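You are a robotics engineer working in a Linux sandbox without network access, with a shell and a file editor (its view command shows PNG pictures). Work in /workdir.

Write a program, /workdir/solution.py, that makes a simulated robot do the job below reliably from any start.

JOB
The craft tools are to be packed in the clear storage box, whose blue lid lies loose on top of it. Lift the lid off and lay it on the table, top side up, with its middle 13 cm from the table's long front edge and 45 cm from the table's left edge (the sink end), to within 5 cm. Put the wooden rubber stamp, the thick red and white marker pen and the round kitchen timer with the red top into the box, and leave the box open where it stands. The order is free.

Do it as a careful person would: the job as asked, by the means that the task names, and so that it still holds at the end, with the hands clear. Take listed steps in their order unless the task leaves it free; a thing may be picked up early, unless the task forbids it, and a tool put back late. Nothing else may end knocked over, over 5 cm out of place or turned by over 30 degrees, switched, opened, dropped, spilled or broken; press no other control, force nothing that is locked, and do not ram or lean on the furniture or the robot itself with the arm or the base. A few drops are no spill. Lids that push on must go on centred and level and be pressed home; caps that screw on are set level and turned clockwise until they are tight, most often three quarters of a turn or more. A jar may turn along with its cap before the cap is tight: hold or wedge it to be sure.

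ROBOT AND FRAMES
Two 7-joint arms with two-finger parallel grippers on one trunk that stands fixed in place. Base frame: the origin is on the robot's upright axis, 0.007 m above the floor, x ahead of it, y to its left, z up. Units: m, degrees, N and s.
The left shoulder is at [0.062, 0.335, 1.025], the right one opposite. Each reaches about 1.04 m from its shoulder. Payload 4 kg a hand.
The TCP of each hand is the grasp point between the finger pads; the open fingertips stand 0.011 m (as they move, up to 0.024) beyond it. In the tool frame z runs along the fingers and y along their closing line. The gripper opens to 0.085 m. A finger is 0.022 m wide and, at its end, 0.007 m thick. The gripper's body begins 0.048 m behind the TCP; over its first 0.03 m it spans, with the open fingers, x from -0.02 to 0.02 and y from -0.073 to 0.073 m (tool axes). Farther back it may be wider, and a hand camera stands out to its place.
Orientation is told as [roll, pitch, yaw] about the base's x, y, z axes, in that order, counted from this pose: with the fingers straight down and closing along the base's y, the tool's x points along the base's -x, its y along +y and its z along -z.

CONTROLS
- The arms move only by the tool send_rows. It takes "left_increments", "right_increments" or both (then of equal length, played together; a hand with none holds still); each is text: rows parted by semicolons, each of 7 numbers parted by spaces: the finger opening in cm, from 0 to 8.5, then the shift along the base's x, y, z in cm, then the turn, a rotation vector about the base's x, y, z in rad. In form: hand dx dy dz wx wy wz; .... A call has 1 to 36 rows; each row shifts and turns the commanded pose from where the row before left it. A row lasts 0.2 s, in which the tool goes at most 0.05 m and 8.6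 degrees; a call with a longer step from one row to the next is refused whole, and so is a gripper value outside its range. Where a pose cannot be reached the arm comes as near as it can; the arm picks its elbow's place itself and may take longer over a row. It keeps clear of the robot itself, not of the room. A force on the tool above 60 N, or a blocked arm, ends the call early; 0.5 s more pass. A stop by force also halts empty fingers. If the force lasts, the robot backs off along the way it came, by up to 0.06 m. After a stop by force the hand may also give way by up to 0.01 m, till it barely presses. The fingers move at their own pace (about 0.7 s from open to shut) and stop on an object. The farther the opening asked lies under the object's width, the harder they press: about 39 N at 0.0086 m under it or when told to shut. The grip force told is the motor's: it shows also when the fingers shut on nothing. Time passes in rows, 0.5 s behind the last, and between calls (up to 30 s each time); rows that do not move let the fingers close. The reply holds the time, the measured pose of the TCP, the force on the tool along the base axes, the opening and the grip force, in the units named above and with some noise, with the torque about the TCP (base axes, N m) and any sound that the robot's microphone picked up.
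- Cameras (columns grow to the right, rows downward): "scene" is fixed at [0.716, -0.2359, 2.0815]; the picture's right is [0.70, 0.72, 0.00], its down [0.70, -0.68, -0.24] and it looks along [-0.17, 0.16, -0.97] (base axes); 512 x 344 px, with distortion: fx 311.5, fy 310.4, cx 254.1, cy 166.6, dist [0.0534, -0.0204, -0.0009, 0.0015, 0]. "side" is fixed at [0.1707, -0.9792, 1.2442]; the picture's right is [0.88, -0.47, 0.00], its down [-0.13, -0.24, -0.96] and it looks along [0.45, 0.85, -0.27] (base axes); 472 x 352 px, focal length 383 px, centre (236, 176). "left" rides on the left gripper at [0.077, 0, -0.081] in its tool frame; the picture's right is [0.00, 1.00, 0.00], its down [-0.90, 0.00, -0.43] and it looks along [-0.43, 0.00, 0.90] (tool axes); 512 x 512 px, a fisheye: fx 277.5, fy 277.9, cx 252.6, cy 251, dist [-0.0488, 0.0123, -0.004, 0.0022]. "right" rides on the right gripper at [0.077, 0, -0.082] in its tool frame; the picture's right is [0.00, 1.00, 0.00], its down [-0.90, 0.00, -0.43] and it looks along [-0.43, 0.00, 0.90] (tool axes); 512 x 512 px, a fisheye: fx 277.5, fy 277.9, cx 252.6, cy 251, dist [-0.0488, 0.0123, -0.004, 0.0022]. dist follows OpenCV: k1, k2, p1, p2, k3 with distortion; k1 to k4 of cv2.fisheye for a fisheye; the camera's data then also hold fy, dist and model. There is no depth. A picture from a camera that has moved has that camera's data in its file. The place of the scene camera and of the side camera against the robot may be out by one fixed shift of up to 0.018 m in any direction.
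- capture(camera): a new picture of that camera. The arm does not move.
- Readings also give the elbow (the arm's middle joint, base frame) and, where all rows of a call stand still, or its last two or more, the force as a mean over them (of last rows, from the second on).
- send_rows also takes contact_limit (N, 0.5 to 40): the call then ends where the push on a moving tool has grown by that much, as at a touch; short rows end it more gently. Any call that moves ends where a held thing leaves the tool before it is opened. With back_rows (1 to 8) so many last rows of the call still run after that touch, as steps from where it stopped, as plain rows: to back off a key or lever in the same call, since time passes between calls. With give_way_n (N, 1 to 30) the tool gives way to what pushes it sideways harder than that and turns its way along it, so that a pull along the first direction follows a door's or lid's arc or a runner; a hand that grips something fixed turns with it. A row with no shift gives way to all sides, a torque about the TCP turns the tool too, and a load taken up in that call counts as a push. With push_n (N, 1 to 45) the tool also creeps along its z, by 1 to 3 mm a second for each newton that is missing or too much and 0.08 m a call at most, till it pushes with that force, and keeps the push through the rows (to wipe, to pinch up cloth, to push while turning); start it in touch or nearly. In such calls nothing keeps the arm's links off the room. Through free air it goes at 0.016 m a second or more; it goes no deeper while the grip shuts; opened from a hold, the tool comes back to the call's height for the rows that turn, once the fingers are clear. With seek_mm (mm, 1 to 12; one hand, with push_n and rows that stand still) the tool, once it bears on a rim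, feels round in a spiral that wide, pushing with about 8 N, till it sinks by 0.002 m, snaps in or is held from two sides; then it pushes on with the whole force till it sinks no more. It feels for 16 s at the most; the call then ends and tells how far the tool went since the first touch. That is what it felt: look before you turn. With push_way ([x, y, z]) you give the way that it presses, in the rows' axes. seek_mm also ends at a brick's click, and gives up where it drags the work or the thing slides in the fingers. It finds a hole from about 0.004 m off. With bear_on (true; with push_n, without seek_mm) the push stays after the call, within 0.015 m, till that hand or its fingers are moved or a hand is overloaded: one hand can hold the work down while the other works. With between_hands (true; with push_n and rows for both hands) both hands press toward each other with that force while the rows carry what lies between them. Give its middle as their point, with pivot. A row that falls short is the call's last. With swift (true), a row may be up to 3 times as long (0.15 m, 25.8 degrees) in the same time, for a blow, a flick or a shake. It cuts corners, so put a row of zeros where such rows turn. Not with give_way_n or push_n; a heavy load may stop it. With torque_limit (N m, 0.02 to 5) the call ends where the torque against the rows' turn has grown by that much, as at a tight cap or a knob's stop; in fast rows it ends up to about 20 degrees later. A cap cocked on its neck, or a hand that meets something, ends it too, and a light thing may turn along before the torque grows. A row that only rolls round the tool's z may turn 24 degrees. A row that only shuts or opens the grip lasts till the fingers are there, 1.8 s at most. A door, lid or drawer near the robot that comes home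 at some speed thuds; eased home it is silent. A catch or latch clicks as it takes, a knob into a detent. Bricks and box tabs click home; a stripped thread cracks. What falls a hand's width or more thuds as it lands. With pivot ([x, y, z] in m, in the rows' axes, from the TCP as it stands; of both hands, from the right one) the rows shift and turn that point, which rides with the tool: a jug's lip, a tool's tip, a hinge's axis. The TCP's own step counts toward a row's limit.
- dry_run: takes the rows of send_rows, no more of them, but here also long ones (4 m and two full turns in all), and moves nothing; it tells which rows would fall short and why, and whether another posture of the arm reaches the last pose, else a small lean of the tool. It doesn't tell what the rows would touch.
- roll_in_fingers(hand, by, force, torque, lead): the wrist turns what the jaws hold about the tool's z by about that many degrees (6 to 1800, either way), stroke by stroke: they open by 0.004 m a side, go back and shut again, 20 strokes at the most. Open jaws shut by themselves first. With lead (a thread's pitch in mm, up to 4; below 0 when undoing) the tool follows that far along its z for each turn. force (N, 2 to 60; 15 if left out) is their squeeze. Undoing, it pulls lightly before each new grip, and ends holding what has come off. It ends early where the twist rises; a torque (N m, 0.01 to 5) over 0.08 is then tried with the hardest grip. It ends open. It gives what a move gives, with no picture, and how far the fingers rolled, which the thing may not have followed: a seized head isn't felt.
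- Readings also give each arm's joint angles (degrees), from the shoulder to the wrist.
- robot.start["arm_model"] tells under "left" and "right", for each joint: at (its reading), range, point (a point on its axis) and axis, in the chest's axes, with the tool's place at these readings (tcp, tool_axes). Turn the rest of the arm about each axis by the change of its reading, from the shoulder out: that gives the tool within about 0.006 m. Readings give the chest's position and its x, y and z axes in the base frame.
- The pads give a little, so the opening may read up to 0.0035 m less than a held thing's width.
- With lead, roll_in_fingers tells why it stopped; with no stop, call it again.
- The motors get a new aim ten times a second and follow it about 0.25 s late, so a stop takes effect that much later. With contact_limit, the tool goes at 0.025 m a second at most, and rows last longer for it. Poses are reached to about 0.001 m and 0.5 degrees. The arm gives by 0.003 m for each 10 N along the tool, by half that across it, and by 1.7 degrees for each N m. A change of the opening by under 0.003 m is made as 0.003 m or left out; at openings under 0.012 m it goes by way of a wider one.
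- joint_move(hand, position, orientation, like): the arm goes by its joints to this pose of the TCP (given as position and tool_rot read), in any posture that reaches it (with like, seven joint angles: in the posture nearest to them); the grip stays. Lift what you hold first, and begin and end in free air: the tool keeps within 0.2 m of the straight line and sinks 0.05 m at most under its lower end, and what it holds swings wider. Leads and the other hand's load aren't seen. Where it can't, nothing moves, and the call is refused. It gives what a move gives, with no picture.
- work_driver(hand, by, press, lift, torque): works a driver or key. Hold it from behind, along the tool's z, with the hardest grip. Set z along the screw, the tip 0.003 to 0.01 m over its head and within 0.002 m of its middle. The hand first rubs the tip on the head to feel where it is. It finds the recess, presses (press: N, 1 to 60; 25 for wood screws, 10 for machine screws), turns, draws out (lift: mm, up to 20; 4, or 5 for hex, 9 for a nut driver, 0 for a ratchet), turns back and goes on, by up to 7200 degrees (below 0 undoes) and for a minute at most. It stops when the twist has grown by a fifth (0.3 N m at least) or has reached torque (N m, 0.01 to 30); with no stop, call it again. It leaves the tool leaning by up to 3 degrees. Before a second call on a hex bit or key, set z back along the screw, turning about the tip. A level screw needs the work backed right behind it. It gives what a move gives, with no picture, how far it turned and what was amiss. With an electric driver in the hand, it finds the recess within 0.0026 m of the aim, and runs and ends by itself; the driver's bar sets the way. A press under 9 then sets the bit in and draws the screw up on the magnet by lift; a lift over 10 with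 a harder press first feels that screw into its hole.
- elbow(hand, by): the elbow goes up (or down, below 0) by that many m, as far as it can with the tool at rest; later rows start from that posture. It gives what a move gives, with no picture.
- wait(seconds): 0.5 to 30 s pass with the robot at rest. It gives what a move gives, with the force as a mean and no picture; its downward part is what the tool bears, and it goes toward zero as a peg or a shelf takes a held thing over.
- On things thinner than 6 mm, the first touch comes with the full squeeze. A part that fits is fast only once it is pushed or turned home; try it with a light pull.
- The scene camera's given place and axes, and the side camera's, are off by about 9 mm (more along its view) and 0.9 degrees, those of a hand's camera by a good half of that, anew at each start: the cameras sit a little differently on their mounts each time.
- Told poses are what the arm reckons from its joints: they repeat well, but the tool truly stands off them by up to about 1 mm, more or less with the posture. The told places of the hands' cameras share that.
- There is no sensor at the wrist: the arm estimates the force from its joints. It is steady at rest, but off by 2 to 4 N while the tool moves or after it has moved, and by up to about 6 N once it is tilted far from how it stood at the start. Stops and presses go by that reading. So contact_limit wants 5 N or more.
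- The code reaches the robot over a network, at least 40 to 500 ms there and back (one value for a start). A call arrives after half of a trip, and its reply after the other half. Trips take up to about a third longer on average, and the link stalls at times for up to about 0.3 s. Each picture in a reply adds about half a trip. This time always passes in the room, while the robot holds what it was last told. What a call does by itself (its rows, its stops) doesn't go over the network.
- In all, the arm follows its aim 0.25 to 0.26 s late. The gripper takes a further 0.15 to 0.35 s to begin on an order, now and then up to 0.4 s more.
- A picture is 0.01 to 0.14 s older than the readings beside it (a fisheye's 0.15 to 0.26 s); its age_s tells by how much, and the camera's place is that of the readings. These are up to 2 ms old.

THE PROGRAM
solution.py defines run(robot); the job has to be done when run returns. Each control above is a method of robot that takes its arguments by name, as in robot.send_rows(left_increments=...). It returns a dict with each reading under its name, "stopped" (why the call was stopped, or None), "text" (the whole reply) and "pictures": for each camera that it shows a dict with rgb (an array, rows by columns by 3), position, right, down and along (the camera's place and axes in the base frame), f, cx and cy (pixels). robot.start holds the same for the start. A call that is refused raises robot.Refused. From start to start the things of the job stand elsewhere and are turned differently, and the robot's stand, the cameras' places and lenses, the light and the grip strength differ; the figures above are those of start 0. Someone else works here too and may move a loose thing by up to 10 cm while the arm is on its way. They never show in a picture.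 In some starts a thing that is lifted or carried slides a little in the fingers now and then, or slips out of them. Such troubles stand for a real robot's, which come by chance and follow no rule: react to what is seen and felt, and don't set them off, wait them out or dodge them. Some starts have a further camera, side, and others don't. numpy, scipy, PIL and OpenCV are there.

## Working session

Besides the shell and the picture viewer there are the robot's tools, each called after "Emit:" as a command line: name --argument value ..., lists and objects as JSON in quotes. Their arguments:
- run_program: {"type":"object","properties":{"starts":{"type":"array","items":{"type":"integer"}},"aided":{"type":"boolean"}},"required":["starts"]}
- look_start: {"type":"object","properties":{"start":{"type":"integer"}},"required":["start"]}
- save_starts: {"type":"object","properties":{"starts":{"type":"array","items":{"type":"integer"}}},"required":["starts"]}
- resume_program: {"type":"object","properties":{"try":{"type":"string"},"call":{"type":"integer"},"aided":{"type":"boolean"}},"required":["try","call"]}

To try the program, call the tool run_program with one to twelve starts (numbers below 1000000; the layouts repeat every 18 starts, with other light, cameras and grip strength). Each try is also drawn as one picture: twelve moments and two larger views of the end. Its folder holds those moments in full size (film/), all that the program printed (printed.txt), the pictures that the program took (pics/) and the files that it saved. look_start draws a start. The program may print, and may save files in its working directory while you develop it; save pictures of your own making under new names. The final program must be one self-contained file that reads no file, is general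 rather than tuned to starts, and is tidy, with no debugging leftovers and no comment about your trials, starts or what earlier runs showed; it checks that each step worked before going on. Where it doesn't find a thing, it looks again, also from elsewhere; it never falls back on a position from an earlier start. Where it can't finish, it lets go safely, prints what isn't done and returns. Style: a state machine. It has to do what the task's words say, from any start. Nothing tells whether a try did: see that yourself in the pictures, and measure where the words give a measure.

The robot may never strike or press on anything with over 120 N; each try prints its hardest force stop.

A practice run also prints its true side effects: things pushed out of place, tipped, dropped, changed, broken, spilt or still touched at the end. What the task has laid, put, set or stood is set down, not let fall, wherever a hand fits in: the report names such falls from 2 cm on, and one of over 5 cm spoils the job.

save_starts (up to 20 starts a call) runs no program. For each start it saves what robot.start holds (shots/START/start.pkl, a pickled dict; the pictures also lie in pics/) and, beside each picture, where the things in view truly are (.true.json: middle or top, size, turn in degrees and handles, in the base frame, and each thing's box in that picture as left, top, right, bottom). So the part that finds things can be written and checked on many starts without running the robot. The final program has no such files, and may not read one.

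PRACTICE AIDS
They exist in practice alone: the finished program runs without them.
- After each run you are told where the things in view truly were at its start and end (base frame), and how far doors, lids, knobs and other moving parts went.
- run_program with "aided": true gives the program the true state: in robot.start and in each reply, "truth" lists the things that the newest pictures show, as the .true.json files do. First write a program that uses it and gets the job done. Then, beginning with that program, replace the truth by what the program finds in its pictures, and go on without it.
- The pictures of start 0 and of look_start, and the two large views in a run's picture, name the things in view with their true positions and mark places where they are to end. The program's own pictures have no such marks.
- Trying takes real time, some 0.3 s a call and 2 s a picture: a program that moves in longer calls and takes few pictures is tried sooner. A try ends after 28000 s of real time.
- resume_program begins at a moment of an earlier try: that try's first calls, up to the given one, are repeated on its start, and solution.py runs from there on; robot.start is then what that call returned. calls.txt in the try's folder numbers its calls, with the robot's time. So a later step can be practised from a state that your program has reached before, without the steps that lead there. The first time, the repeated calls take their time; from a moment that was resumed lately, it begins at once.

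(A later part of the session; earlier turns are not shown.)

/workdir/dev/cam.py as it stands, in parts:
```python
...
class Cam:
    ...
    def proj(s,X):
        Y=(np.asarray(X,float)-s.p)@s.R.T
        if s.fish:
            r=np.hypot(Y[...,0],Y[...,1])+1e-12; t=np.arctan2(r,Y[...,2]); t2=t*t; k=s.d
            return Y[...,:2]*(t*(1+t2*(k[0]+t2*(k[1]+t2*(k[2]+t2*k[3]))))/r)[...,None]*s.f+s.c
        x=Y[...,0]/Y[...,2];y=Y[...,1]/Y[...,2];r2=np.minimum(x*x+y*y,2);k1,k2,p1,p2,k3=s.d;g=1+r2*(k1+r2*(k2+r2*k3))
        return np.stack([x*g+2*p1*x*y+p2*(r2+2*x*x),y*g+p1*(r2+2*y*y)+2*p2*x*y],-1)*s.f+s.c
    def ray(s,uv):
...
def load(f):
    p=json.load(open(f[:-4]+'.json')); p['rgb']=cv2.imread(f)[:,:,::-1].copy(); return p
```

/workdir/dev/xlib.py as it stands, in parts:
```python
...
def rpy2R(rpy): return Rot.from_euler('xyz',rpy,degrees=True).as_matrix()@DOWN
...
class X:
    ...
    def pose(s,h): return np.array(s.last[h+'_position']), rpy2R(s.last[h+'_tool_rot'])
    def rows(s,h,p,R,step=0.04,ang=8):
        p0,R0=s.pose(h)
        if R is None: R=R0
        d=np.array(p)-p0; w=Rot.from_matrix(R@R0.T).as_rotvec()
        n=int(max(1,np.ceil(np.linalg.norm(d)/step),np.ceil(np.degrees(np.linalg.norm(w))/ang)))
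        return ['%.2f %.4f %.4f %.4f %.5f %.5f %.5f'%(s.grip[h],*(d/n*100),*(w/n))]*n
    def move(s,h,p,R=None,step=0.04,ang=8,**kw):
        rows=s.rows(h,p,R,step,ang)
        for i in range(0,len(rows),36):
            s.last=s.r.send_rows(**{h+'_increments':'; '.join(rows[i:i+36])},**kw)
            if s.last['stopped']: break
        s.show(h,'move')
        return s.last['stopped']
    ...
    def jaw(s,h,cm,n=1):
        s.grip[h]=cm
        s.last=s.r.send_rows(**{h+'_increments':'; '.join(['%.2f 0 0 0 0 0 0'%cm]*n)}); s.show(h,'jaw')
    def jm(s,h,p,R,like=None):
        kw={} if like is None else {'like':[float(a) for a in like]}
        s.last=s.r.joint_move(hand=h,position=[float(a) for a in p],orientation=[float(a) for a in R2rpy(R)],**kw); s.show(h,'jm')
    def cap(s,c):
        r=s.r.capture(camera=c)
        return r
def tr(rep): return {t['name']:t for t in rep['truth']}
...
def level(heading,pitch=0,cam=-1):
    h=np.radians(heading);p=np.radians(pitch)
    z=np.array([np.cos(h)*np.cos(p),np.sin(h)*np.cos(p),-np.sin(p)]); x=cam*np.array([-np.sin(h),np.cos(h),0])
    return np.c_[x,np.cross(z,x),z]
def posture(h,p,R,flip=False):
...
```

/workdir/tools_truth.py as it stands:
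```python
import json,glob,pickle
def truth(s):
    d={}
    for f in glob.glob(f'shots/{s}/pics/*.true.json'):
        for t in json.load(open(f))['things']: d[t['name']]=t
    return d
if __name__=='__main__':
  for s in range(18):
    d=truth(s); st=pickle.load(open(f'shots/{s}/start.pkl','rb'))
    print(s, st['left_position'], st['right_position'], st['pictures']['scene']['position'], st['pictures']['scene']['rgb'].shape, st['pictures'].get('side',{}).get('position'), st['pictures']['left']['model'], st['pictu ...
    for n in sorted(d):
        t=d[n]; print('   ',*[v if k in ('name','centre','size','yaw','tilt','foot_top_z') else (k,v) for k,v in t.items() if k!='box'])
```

View /tmp/a.png

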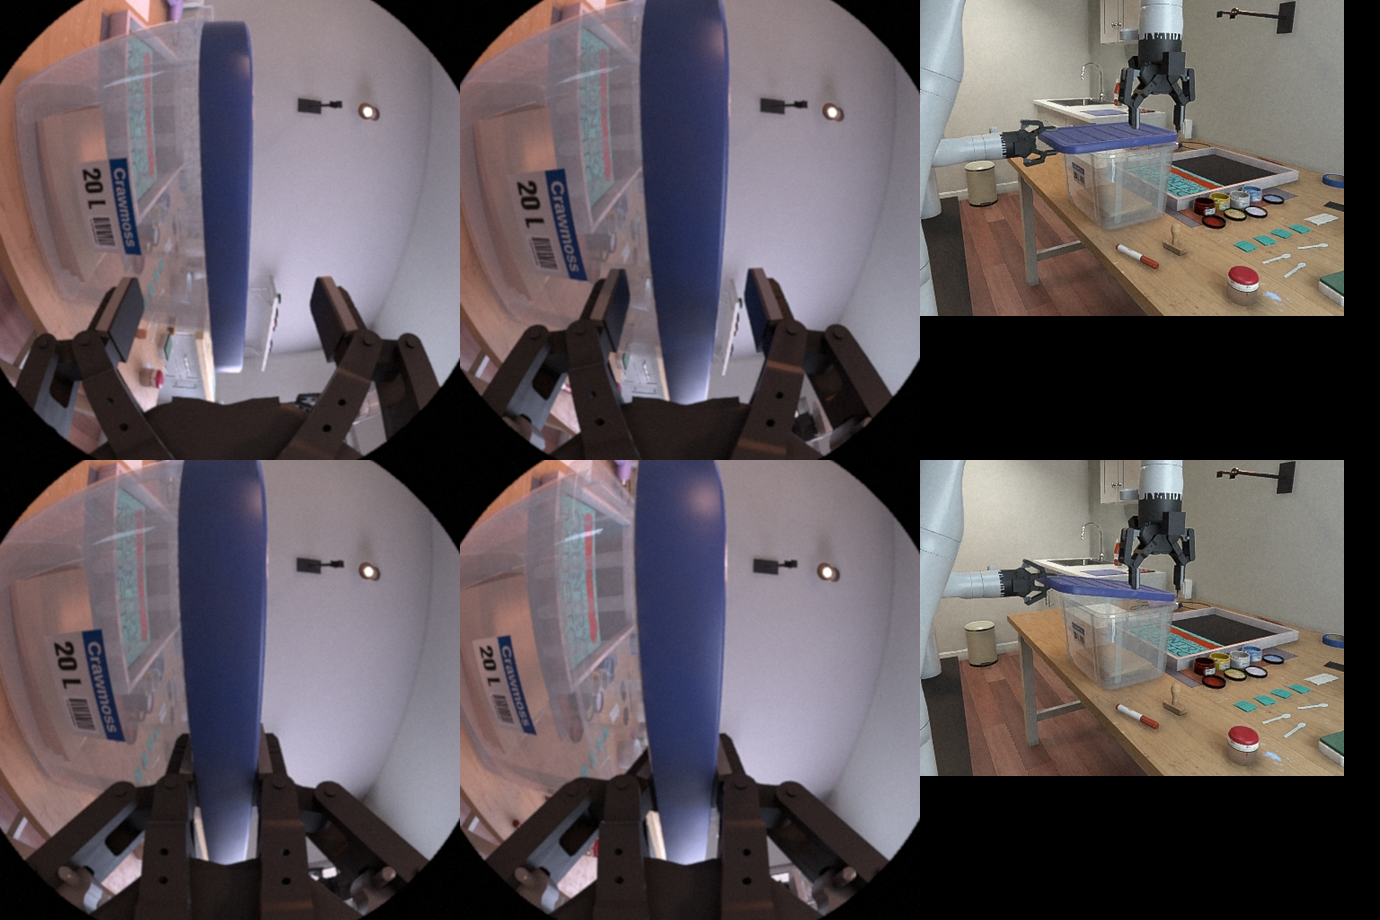

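```bash
cd /workdir && cat > dev/e2.py <<'E'
def run(robot):
    x=X(robot); show=x.show; x.show=lambda *a:None
    x.move('right',[0.45,-0.6,1.25],rpy2R([0,0,-90]))
    first=True
    def lid():
        return tr(x.cap('side'))['box lid']
    for rel,depth in [(0,0.022),(0,0.032),(0,0.042),(30,0.03),(45,0.01),(0,0.0)]:
        L=lid(); c=np.array(L['centre']); yaw=(L['yaw']+90)%180-90; a=np.radians(yaw); u=np.array([np.cos(a),np.sin(a),0]); v=np.array([-u[1],u[0],0])
        R=level(yaw+rel,0,1); g=c-(0.2-depth)*u; pre=c-0.235*u
        print('==',rel,depth,L['centre'],L['tilt'])
        if first:
            p=pre+[0,0,0.12]
            x.jm('left',p,R,posture('left',p,R,True)[0]); first=False
        x.move('left',pre,R)
        x.jaw('left',6)
        x.move('left',g,R,step=0.01)
        x.jaw('left',0)
        for dz in [0,0.04,0.08,0.12]:
            if dz: x.move('left',g+[0,0,dz],R,step=0.008)
            L=lid(); l=x.last; print(dz,L['centre'],L['tilt'],l['left_tool_rot'][:2],l['left_opening'],l['left_grasp_force'],l['left_wrist_force'][2],l['left_moment'])
            if dz==0.08: x.cap('left')
        x.move('left',g,R,step=0.008)
        x.jaw('left',6)
        x.move('left',pre,R,step=0.01)
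E
cat dev/xlib.py dev/e2.py > solution.py
```

```text
(no output)
```

Emit:
run_program --starts '[0]' --aided true

```text
start 0: the program ran to its end; ended at 169 s after 98 calls; force stops 0; side effects: none; picture: runs/005_start0/film.png
truly, at the start (base frame, m): box lid middle [0.617, 0.035, 1.026], turned 3.0 degrees; kitchen timer middle [0.672, -0.531, 0.789], turned -29.0 degrees; storage box middle [0.637, 0.036, 0.893], turned -87.0 degrees; rubber stamp middle [0.657, -0.308, 0.811], turned 103.0 degrees; marker pen middle [0.544, -0.3, 0.781], turned -71.0 degrees
truly, at the end (base frame, m): box lid middle [0.615, 0.033, 1.026], turned 2.0 degrees; wooden table leaf top [0.613, 0.104, 0.772], turned -87.0 degrees; kitchen timer middle [0.672, -0.531, 0.789], turned -29.0 degrees; storage box middle [0.637, 0.036, 0.893], turned -87.0 degrees; rubber stamp middle [0.657, -0.308, 0.811], turned 103.0 degrees; marker pen middle [0.544, -0.3, 0.781], turned -71.0 degrees; plywood blank middle [0.629, 0.027, 0.806], turned -84.0 degrees; plywood blank middle [0.633, 0.035, 0.794], turned -87.0 degrees; plywood blank middle [0.636, 0.044, 0.782], turned -90.0 degrees
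== 0 0.022 [0.617, 0.035, 1.026] 0
0 [0.616, 0.035, 1.026] 0 [91.4, 0.1] 0.0216 32.8 3.5 [0.18, -1.19, 0.31]
0.04 [0.614, 0.034, 1.044] 5 [88.5, -0.2] 0.0212 33.6 -6.4 [0.02, -0.38, -0.04]
0.08 [0.615, 0.036, 1.09] 4 [90.0, 0.2] 0.0212 33.7 -6.1 [0.18, -0.41, 0.2]
0.12 [0.615, 0.034, 1.129] 4 [90.2, -0.2] 0.0212 33.6 -4.4 [0.04, -0.12, 0.19]
== 0 0.032 [0.615, 0.034, 1.026] 0
0 [0.615, 0.034, 1.026] 0 [90.3, 0.1] 0.0232 32.0 5.0 [0.08, -0.21, 0.36]
0.04 [0.614, 0.034, 1.042] 6 [89.3, 0.1] 0.0224 32.3 -4.0 [0.25, -0.08, 0.36]
0.08 [0.615, 0.032, 1.083] 6 [90.3, -0.2] 0.0224 32.1 -4.2 [0.24, 0.08, 0.32]
0.12 [0.614, 0.035, 1.123] 6 [90.2, -0.2] 0.0224 31.8 -5.0 [0.18, -0.17, 0.27]
== 0 0.042 [0.616, 0.034, 1.026] 0
0 [0.616, 0.034, 1.026] 0 [90.4, 0.0] 0.026 29.8 1.9 [0.04, -0.56, 0.4]
0.04 [0.617, 0.035, 1.061] 1 [89.7, 0.0] 0.026 29.8 -4.2 [0.14, -0.11, 0.01]
0.08 [0.617, 0.034, 1.102] 1 [89.9, -0.3] 0.026 29.9 -4.8 [0.12, -0.1, 0.31]
0.12 [0.617, 0.034, 1.144] 0 [90.3, 0.0] 0.026 30.0 -5.4 [0.16, -0.32, 0.48]
== 30 0.03 [0.616, 0.034, 1.026] 0
0 [0.616, 0.034, 1.026] 0 [90.8, 0.2] 0.0264 30.4 2.1 [0.53, -0.56, 0.53]
0.04 [0.618, 0.031, 1.057] 2 [89.5, -0.3] 0.0264 29.7 -4.8 [0.29, -0.05, 0.48]
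0.08 [0.617, 0.032, 1.1] 2 [90.1, -0.1] 0.0264 30.2 -5.0 [0.32, -0.04, 0.42]
0.12 [0.617, 0.034, 1.139] 2 [90.1, 0.1] 0.0264 30.1 -5.2 [0.31, -0.14, 0.67]
== 45 0.01 [0.617, 0.035, 1.026] 0
0 [0.617, 0.035, 1.026] 0 [90.6, 0.0] 0.0232 38.7 0.4 [0.51, -0.55, 0.64]
0.04 [0.617, 0.035, 1.052] 4 [89.4, 0.0] 0.0232 38.8 -4.8 [0.34, 0.1, 0.3]
0.08 [0.618, 0.035, 1.093] 4 [89.8, 0.0] 0.0232 38.4 -4.0 [0.25, 0.24, 0.37]
0.12 [0.618, 0.035, 1.133] 4 [90.0, 0.0] 0.0232 38.4 -5.6 [0.36, 0.22, 0.33]
== 0 0.0 [0.617, 0.035, 1.026] 0
0 [0.617, 0.035, 1.026] 0 [90.2, 0.1] 0.0232 38.8 -3.0 [0.17, -0.87, 0.58]
0.04 [0.614, 0.035, 1.044] 6 [89.7, 0.1] 0.0232 39.0 -2.6 [0.16, 0.24, 0.1]
0.08 [0.61, 0.034, 1.063] 12 [90.2, -0.1] 0.0232 38.3 -4.3 [0.25, -0.37, 0.3]
0.12 [0.603, 0.034, 1.084] 18 [89.9, -0.1] 0.0228 38.7 -4.3 [0.27, -0.49, 0.35]
```

```bash
cd /workdir && cat > dev/e3.py <<'E'
def run(robot):
    x=X(robot)
    x.move('right',[0.5,-0.5,1.2],rpy2R([0,0,-90]))
    msgs={}
    def test(poses):
        p0,R0=x.pose('left'); rows=[]
        for p,R in poses:
            rows.append('8.5 %.3f %.3f %.3f %.5f %.5f %.5f'%(*((p-p0)*100),*Rot.from_matrix(R@R0.T).as_rotvec())); p0,R0=p,R
        t=robot.dry_run(left_increments='; '.join(rows))['text']
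        if 'every row' in t: return '.'
        import re
        k=re.search(r'\(row \d+: ([^;]*);',t); k=k.group(1) if k else t
        if k not in msgs: msgs[k]=chr(65+len(msgs)); print('   ',msgs[k],t)
        return msgs[k]
    def P(w,h,pitch=0):
        R=level(h,pitch,1); return np.array(w)+0.3095*R[:,2],R
    p,R=P([0.1,0,1.2],0); x.jm('left',p,R,posture('left',p,R,True)[0])
    x.move('left',*P([0.1,0,1.14],0))
    for h in [0,35]:
        ys=np.arange(0.12,-0.23,-0.02); print('heading',h,'y from .12 to -.22')
        for wx in np.arange(0.10,-0.07,-0.02):
            print('%5.2f'%wx,' '.join(test([P([0.14,min(wy,0.08),1.035],h),P([wx,wy,1.035],h)]) for wy in ys))
    x.move('left',*P([0.33,0.15,1.15],0)); x.move('left',*P([0.38,0.5,1.15],0)); x.move('left',*P([0.15,0.7,1.0],0));x.move('left',*P([0.15,0.7,0.9],0))
    for h,pitch in [(-10,0),(-10,6)]:
        ys=np.arange(0.60,0.35,-0.02); print('heading',h,pitch,'y from .60 to .36')
        for wx in np.arange(0.19,-0.07,-0.04):
            z=0.783+0.31*np.sin(np.radians(pitch))
            print('%5.2f'%wx,' '.join(test([P([wx,0.65,z],h,pitch),P([wx,wy,z],h,pitch)]) for wy in ys))
    x.cap('scene'); x.cap('left')
    x.move('right',[0.3,-0.3,1.2],rpy2R([0,-20,-150])); x.cap('right')
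E
cat dev/xlib.py dev/e3.py > solution.py
cat > dev/ortho.py <<'E'
import sys; sys.path[:0]=['dev','.']
from cam import *
ims=[]
for s in range(18):
    c=Cam(load(f'shots/{s}/pics/000_scene.png'))
    from tools_truth import truth
    z=truth(s)['storage box']['foot_top_z'][0]
    xs=np.arange(1.0,0.2,-0.004); ys=np.arange(1.1,-0.9,-0.004)
    G=np.stack(list(np.meshgrid(xs,ys,indexing='ij'))+[np.full((len(xs),len(ys)),z)],-1)
    m=c.proj(G).astype(np.float32); im=cv2.remap(c.rgb,m[...,0],m[...,1],cv2.INTER_LINEAR)
    for y in np.arange(-0.8,1.1,0.2):
        for x in np.arange(0.3,1,0.1): cv2.circle(im,(int((1.1-y)/0.004),int((1-x)/0.004)),1,(0,255,0) if abs(y)>0.01 else (255,255,0),-1)
    cv2.putText(im,str(s),(5,190),0,0.6,(255,255,255),2)
    ims.append(im)
cv2.imwrite('/tmp/a.png',np.vstack([np.hstack(ims[i:i+3]) for i in range(0,18,3)])[:,:,::-1])
E
python3 dev/ortho.py
```

```text
(no output)
```

Emit:
run_program --starts '[0]'

```text
start 0: the program ran to its end; ended at 239 s after 517 calls; force stops 0; side effects: none; picture: runs/006_start0/film.png
truly, at the start (base frame, m): box lid middle [0.617, 0.035, 1.026], turned 3.0 degrees; kitchen timer middle [0.672, -0.531, 0.789], turned -29.0 degrees; storage box middle [0.637, 0.036, 0.893], turned -87.0 degrees; rubber stamp middle [0.657, -0.308, 0.811], turned 103.0 degrees; marker pen middle [0.544, -0.3, 0.781], turned -71.0 degrees
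truly, at the end (base frame, m): box lid middle [0.617, 0.035, 1.026], turned 3.0 degrees; kitchen timer middle [0.672, -0.531, 0.789], turned -29.0 degrees; storage box middle [0.637, 0.036, 0.893], turned -87.0 degrees; rubber stamp middle [0.657, -0.308, 0.811], turned 103.0 degrees; marker pen middle [0.544, -0.3, 0.781], turned -71.0 degrees
truly, parts that move: dial turns from 0 (shut) to 355 (open) degrees: 0 at the start, 0 to 0 on the way, 0 at the end
ed by [0.0, 15.0, 0.0] degrees about the base axes)
-0.00 B B . . D D D D D . . . . . . . . C
-0.02 B . . D D D D D D D . . . . . . . C
-0.04 B . . D D D D D D D D . . . . . . C
-0.06 B . D D D D D D D D D D D . . . . C
heading 35 y from .12 to -.22
 0.10 A A . . . . . . . . . . . . . . . .
 0.08 A D . . . . . . . . . . . . . . . .
 0.06 A D . . . . . . . . . . . . . . . C
 0.04 A D . . . . . . . . . . . . . . . C
 0.02 D D . . . . . . . . . . . . . . . C
-0.00 A D D D . D D D D D . . . . . . . C
-0.02 D D D D D D D D D D D D . D D D D C
-0.04 D D D D D D D D D D D D D D D D D C
-0.06 D D D D D D D D D D D D D D D D D C
move left t 152.1 [0.6393, 0.1504, 1.1502] [90.2, 0.1, -90.2] F [2.4, 0.3, -1.0] M [0.05, -0.44, 0.26] open 0.0853 0.0 q [44.5, 21.9, 14.3, 126.5, -36.1, -60.3, -76.1] 
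move left t 154.9 [0.6901, 0.4991, 1.1497] [89.8, 0.0, -90.0] F [2.8, -1.0, -0.2] M [0.11, -0.25, 0.45] open 0.0853 0.1 q [-8.6, 26.4, 26.0, 119.7, 35.2, -65.2, -119.5] 
move left t 157.7 [0.4591, 0.7002, 1.0007] [90.1, -0.1, -89.9] F [2.3, 1.5, -1.3] M [0.23, -0.37, 0.11] open 0.0853 0.0 q [-62.1, 49.2, 20.3, 120.1, 72.2, -101.3, -106.3] 
move left t 159.3 [0.4597, 0.6999, 0.9003] [90.2, 0.0, -89.8] F [2.2, 1.6, -1.7] M [0.04, -0.5, 0.09] open 0.0853 0.0 q [-68.3, 63.7, 10.9, 116.3, 72.6, -99.4, -93.3] 
heading -10 0 y from .60 to .36
 0.19 . . . . . . . . . . . . .
 0.15 . . . . . . . D D D D D D
 0.11 . . . . . . . D D D D D D
    E left hand would fall short: row 2 (row 2: joint 2 at its end (1 is at the shoulder); short by 0.022 m and 0.0 degrees; no clear posture reaches the last pose from here; it does with the tool turned by [0.0, 0.0, -15.0] degrees about the base axes)
 0.07 . . . . . . . . . E E D E
 0.03 . . . . . . . . . D D D D
-0.01 . . . . . . . . D D D D D
-0.05 . . . . . D D D D D D D D
heading -10 6 y from .60 to .36
 0.19 . . . . . . . . . . . . .
    F left hand would fall short: row 2 (row 2: joint 2, 4 at its end (1 is at the shoulder); short by 0.012 m and 0.0 degrees; no clear posture reaches the last pose from here; it does with the tool turned by [-2.0, 0.0, -15.0] degrees about the base axes)
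 0.15 . . . . . . . . . . . F A
 0.11 . . . . . . . . . . A A F
 0.07 . . . . . . . . . A A F A
 0.03 . . . . . . . . . F A A A
-0.01 . . . . . . . . . D A A D
-0.05 . . . . . D D D D D D D D
move right t 238.2 [0.3007, -0.2992, 1.2006] [0.0, -19.9, -150.2] F [1.2, 4.2, -2.5] M [-0.54, 0.33, 0.11] open 0.0853 0.0 q [82.8, 11.3, 86.9, 78.8, 0.1, 117.0, 35.5]
```

View /tmp/a.png

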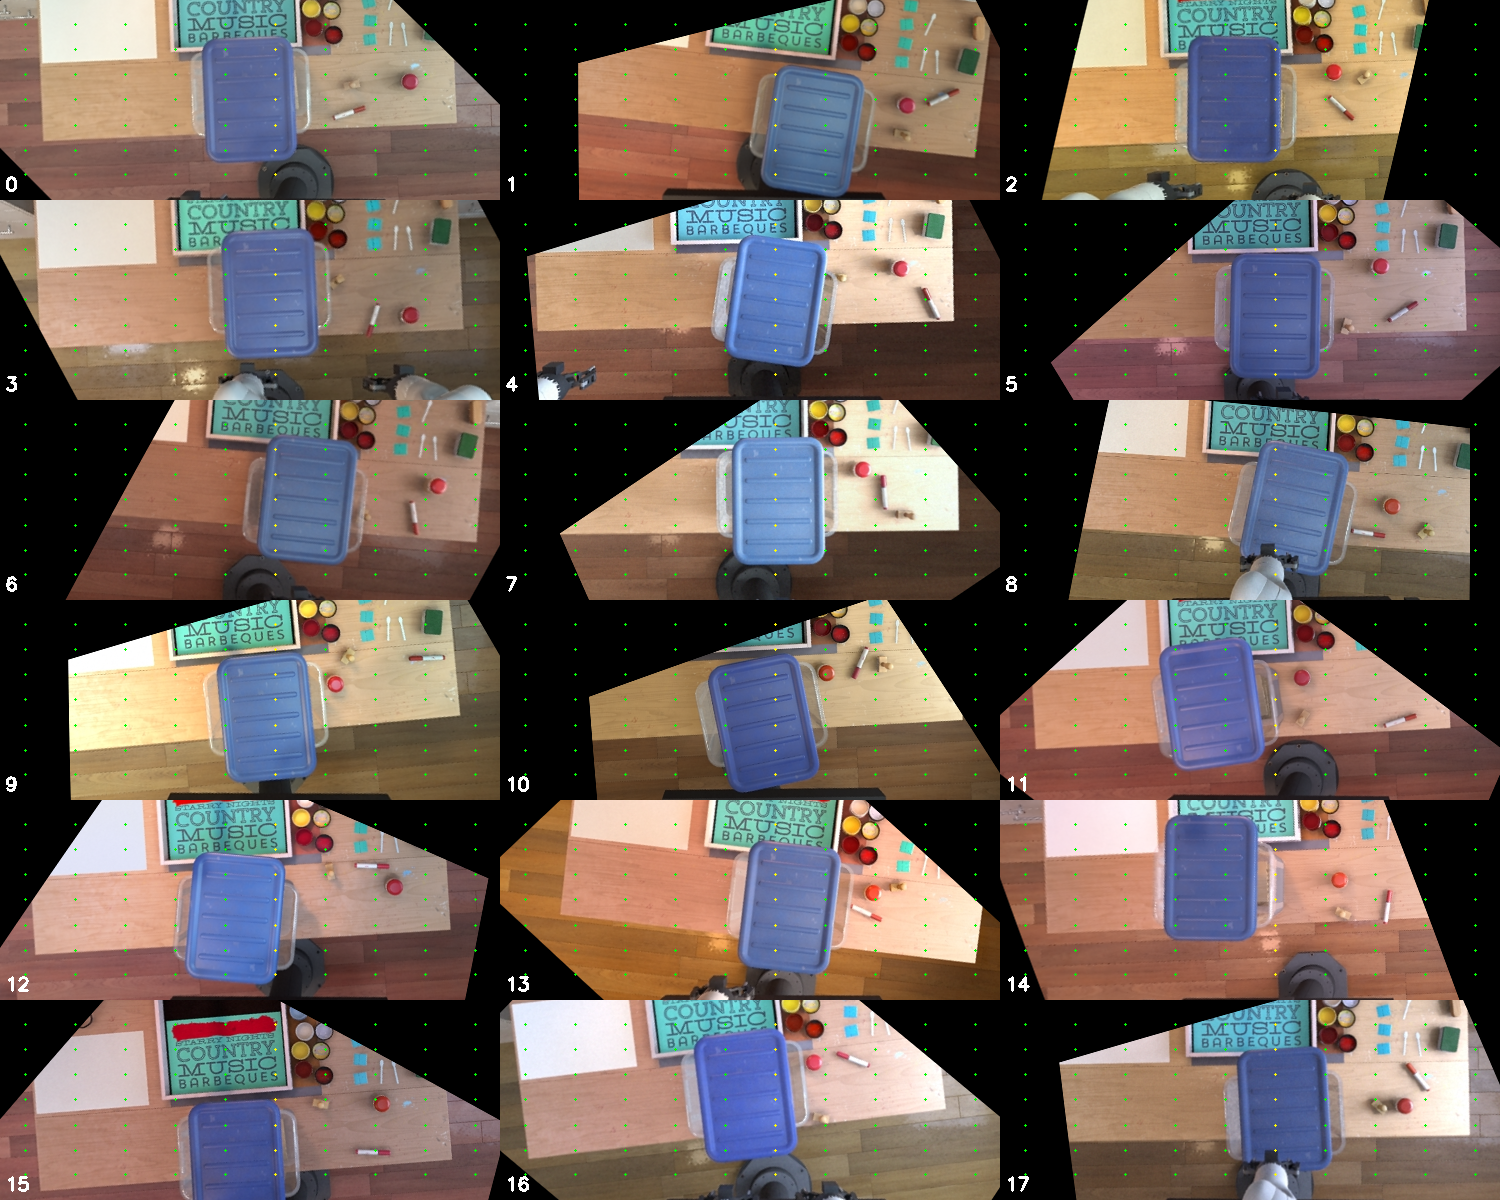

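```bash
cd /workdir; sed -n 3,18p runs/006_start0/printed.txt | cut -c1-200; grep -h -i -E "paper|frame|screen|sheet" runs/*/printed.txt | head -3 | cut -c1-300; ls runs/003_start0/film | head -30; head -5 runs/003_start0/calls.txt | cut -c1-200
```

```text
move left t 15.5 [0.4097, -0.0008, 1.1401] [89.8, -0.3, -90.0] F [1.6, 0.6, -1.5] M [0.14, -0.37, 0.38] open 0.0853 0.0 q [82.3, 23.9, -0.8, 124.9, -83.9, -86.5, -59.2] 
heading 0 y from .12 to -.22
    A left hand would fall short: row 2 (row 2: joint 4 at its end (1 is at the shoulder); short by 0.033 m and 0.0 degrees; no clear posture reaches the last pose from here; it does with the tool tur
    B left hand would fall short: row 2 (row 2: joint 4, 6 at its end (1 is at the shoulder); short by 0.006 m and 0.0 degrees; no clear posture reaches the last pose from here; it does with the tool 
 0.10 A B . . . . . . . . . . . . . . . .
    C left hand would fall short: row 2 (row 2: the arm would meet the other arm; short by 0.015 m and 0.0 degrees; another posture of the arm reaches the last pose)
 0.08 A B . . . . . . . . . . . . . . . C
 0.06 B B . . . . . . . . . . . . . . . C
 0.04 B B . . . . . . . . . . . . . . . C
 0.02 B B . . . . . . . . . . . . . . . C
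    D left hand would fall short: row 2 (row 2: the arm would meet the robot's body; short by 0.007 m and 0.0 degrees; no clear posture reaches the last pose from here; it does with the tool turned by
-0.00 B B . . D D D D D . . . . . . . . C
-0.02 B . . D D D D D D D . . . . . . . C
-0.04 B . . D D D D D D D D . . . . . . C
-0.06 B . D D D D D D D D D D D . . . . C
heading 35 y from .12 to -.22
00_0s.png
01_7s.png
02_12s.png
03_24s.png
04_30s.png
05_35s.png
06_40s.png
07_45s.png
08_51s.png
09_61s.png
10_67s.png
11_71s.png
1 3.3 s send_rows
2 6.5 s send_rows
3 6.9 s capture
4 9.3 s send_rows
5 9.7 s capture
```

Emit:
save_starts --starts '[18,19,32,33,50,51,1005,20003]'

```text
shots/18: start.pkl, pics/000_scene.true.json, pics/000_right.true.json, pics/000_left.true.json, pics/000_side.true.json
shots/19: start.pkl, pics/000_scene.true.json, pics/000_right.true.json, pics/000_left.true.json, pics/000_side.true.json
shots/32: start.pkl, pics/000_scene.true.json, pics/000_right.true.json, pics/000_left.true.json, pics/000_side.true.json
shots/33: start.pkl, pics/000_scene.true.json, pics/000_right.true.json, pics/000_left.true.json, pics/000_side.true.json
shots/50: start.pkl, pics/000_scene.true.json, pics/000_right.true.json, pics/000_left.true.json, pics/000_side.true.json
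shots/51: start.pkl, pics/000_scene.true.json, pics/000_right.true.json, pics/000_left.true.json, pics/000_side.true.json
shots/1005: start.pkl, pics/000_scene.true.json, pics/000_right.true.json, pics/000_left.true.json, pics/000_side.true.json
shots/20003: start.pkl, pics/000_scene.true.json, pics/000_right.true.json, pics/000_left.true.json, pics/000_side.true.json
```

```bash
cd /workdir && python3 - <<'E'
import pickle
from tools_truth import truth
for s in [0,18,1,19,14,32,50,15,33,51,1005,5,20003]:
    d=truth(s); st=pickle.load(open(f'shots/{s}/start.pkl','rb')); p=st['pictures']
    print(s,s%18,d['box lid']['centre'],d['box lid']['yaw'],d['kitchen timer']['centre'],st['left_position'],p['scene']['position'],p['scene']['f'],p['left']['f'],p['left']['cx'],p['left']['rgb'].shape)
E
```

```text
0 0 [0.617, 0.035, 1.026] 3.0 [0.672, -0.531, 0.789] [0.3631, 0.1004, 1.205] [ 0.716  -0.2359  2.0815] 311.5 277.5 252.6 (512, 512, 3)
18 0 [0.617, 0.035, 1.026] 3.0 [0.672, -0.531, 0.789] [0.36, 0.1097, 1.2052] [ 0.929  -0.0538  2.0486] 417.8 277.5 252.6 (512, 512, 3)
1 1 [0.53, -0.122, 1.03] -8.0 [0.572, -0.507, 0.794] [0.3753, -0.0307, 1.2087] [0.8555 0.0026 2.119 ] 390.3 277.5 252.6 (512, 512, 3)
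19 1 [0.53, -0.122, 1.038] -8.0 [0.572, -0.507, 0.802] [0.3752, -0.0243, 1.2179] [0.6971 0.2538 2.1095] 362.2 277.5 252.6 (512, 512, 3)
14 14 [0.682, 0.158, 1.04] 179.0 [0.679, -0.239, 0.803] [0.3353, 0.1705, 1.2192] [ 0.656  -0.34    1.9848] 305.5 277.5 252.6 (512, 512, 3)
32 14 [0.682, 0.157, 1.039] 179.0 [0.679, -0.239, 0.803] [0.3352, 0.1694, 1.2175] [0.6542 0.1129 2.0619] 383.4 277.5 252.6 (512, 512, 3)
50 14 [0.682, 0.158, 1.03] 179.0 [0.679, -0.239, 0.793] [0.3195, 0.564, 1.2089] [0.8095 0.1498 2.0531] 374.1 277.5 252.6 (512, 512, 3)
15 15 [0.441, 0.1, 1.038] 4.0 [0.61, -0.399, 0.801] [0.357, 0.1187, 1.2168] [ 0.7427 -0.1622  2.0295] 355.4 277.5 252.6 (512, 512, 3)
33 15 [0.541, 0.108, 1.028] 4.0 [0.709, -0.391, 0.791] [0.3562, 0.1201, 1.2296] [ 0.7452 -0.1115  2.0554] 355.2 277.5 252.6 (512, 512, 3)
51 15 [0.541, 0.108, 1.036] 4.0 [0.709, -0.391, 0.8] [0.3639, 0.0959, 1.2154] [0.7329 0.0977 2.083 ] 424.8 277.5 252.6 (512, 512, 3)
1005 15 [0.541, 0.108, 1.034] 4.0 [0.709, -0.391, 0.797] [0.3507, 0.1362, 1.2128] [ 0.4818 -0.2346  2.0639] 325.9 277.5 252.6 (512, 512, 3)
5 5 [0.568, 0.038, 1.041] -2.0 [0.736, -0.403, 0.804] [0.3716, 0.0578, 1.2201] [0.6826 0.1728 2.0748] 391.5 277.5 252.6 (512, 512, 3)
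20003 5 [0.568, 0.038, 1.039] -2.0 [0.736, -0.403, 0.803] [0.3635, 0.0939, 1.2381] [0.8981 0.0113 2.0387] 432.3 277.5 252.6 (512, 512, 3)
```

```bash
cd /workdir && cat > dev/ba.py <<'E'
import sys,glob; sys.path[:0]=['dev','.']
from cam import *
from scipy.spatial.transform import Rotation as Rot
from scipy.optimize import least_squares
np.set_printoptions(precision=4,suppress=True,linewidth=200)
def ba(files):
    cams=[Cam(load(f)) for f in files]; sift=cv2.SIFT_create(contrastThreshold=0.015); F=[]
    for c in cams:
        g=cv2.cvtColor(c.rgb,cv2.COLOR_RGB2GRAY); m=np.zeros(g.shape,np.uint8); cv2.circle(m,(252,251),280,255,-1); m[285:]=0; m[285:380,190:310]=255
        k,d=sift.detectAndCompute(g,m); F.append((np.array([a.pt for a in k])-0.25,d))
    P=[]
    for i in range(len(cams)):
        for j in range(i):
            ms=[a for a,b in cv2.BFMatcher().knnMatch(F[i][1],F[j][1],k=2) if a.distance<0.7*b.distance]
            if len(ms)<5 or np.linalg.norm(cams[i].p-cams[j].p)<0.03: continue
            ri=cams[i].ray(F[i][0][[m.queryIdx for m in ms]])@cams[i].R.T; rj=cams[j].ray(F[j][0][[m.trainIdx for m in ms]])@cams[j].R.T
            P.append((i,j,ri,rj))
    def res(x):
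        D=Rot.from_rotvec(x[3:6]).as_matrix(); out=[]
        for i,j,ri,rj in P:
            a=ri@D.T@cams[i].R; b=rj@D.T@cams[j].R; t=cams[i].p+x[:3]@cams[i].R-cams[j].p-x[:3]@cams[j].R
            na=np.cross(t,a); nb=np.cross(t,b)
            out.append(277*np.sum(na*b,1)/np.sqrt((na**2).sum(1)+(nb**2).sum(1)))
        return np.concatenate(out)
    x=np.zeros(6)
    for s in [5,1.5,0.5]: r=least_squares(res,x,loss='cauchy',f_scale=s,x_scale=0.005); x=r.x
    e=res(x); print(len(e),np.median(abs(e)),np.median(abs(res(0*x))),'t',x[:3],'deg',np.degrees(x[3:]),'sd',np.sqrt(np.diag(np.linalg.inv(r.jac.T@r.jac)))*0.3)
    return x
def fix(c,x):
    c.p=c.p+x[:3]@c.R; c.R=Rot.from_rotvec(x[3:6]).as_matrix().T@c.R; return c
if __name__=='__main__':
    fs=sorted(glob.glob('runs/003_start0/pics/*right.png')); x=ba(fs); np.save('/tmp/x0.npy',x)
    from xlib import rpy2R
    c=fix(Cam(load('runs/003_start0/pics/008_right.png')),x); c0=Cam(load('runs/003_start0/pics/008_right.png'))
    p=np.array([0.6514, -0.5312, 0.8848]); R=rpy2R([0.1, 15.1, 179.8])
    S=6; im=cv2.resize((255*(c.rgb/255.)**0.6).astype(np.uint8),None,fx=S,fy=S,interpolation=cv2.INTER_CUBIC)
    for cc,col in [(c,(0,255,0)),(c0,(255,0,0))]:
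      for sg in (-1,1):
        for xx in (-0.011,0.011):
            for y in (0.0427,0.0497):
                for z in (0.011,-0.0265):
                    uv=(cc.proj(p+R@[xx,sg*y,z])+0.5)*S; cv2.circle(im,tuple(uv.astype(int)),3,col,-1)
    cv2.imwrite('/tmp/a.png',np.hstack([im[280*S:400*S,80*S:190*S],im[280*S:400*S,320*S:430*S]])[:,:,::-1])
E
python3 dev/ba.py
```

```text
631 0.7641370753781586 1.3352933513489698 t [ 0.0021 -0.0004 -0.0048] deg [-0.7611 -0.3293  0.0903] sd [0.0005 0.0008 0.0009 0.0006 0.0006 0.0007]
```

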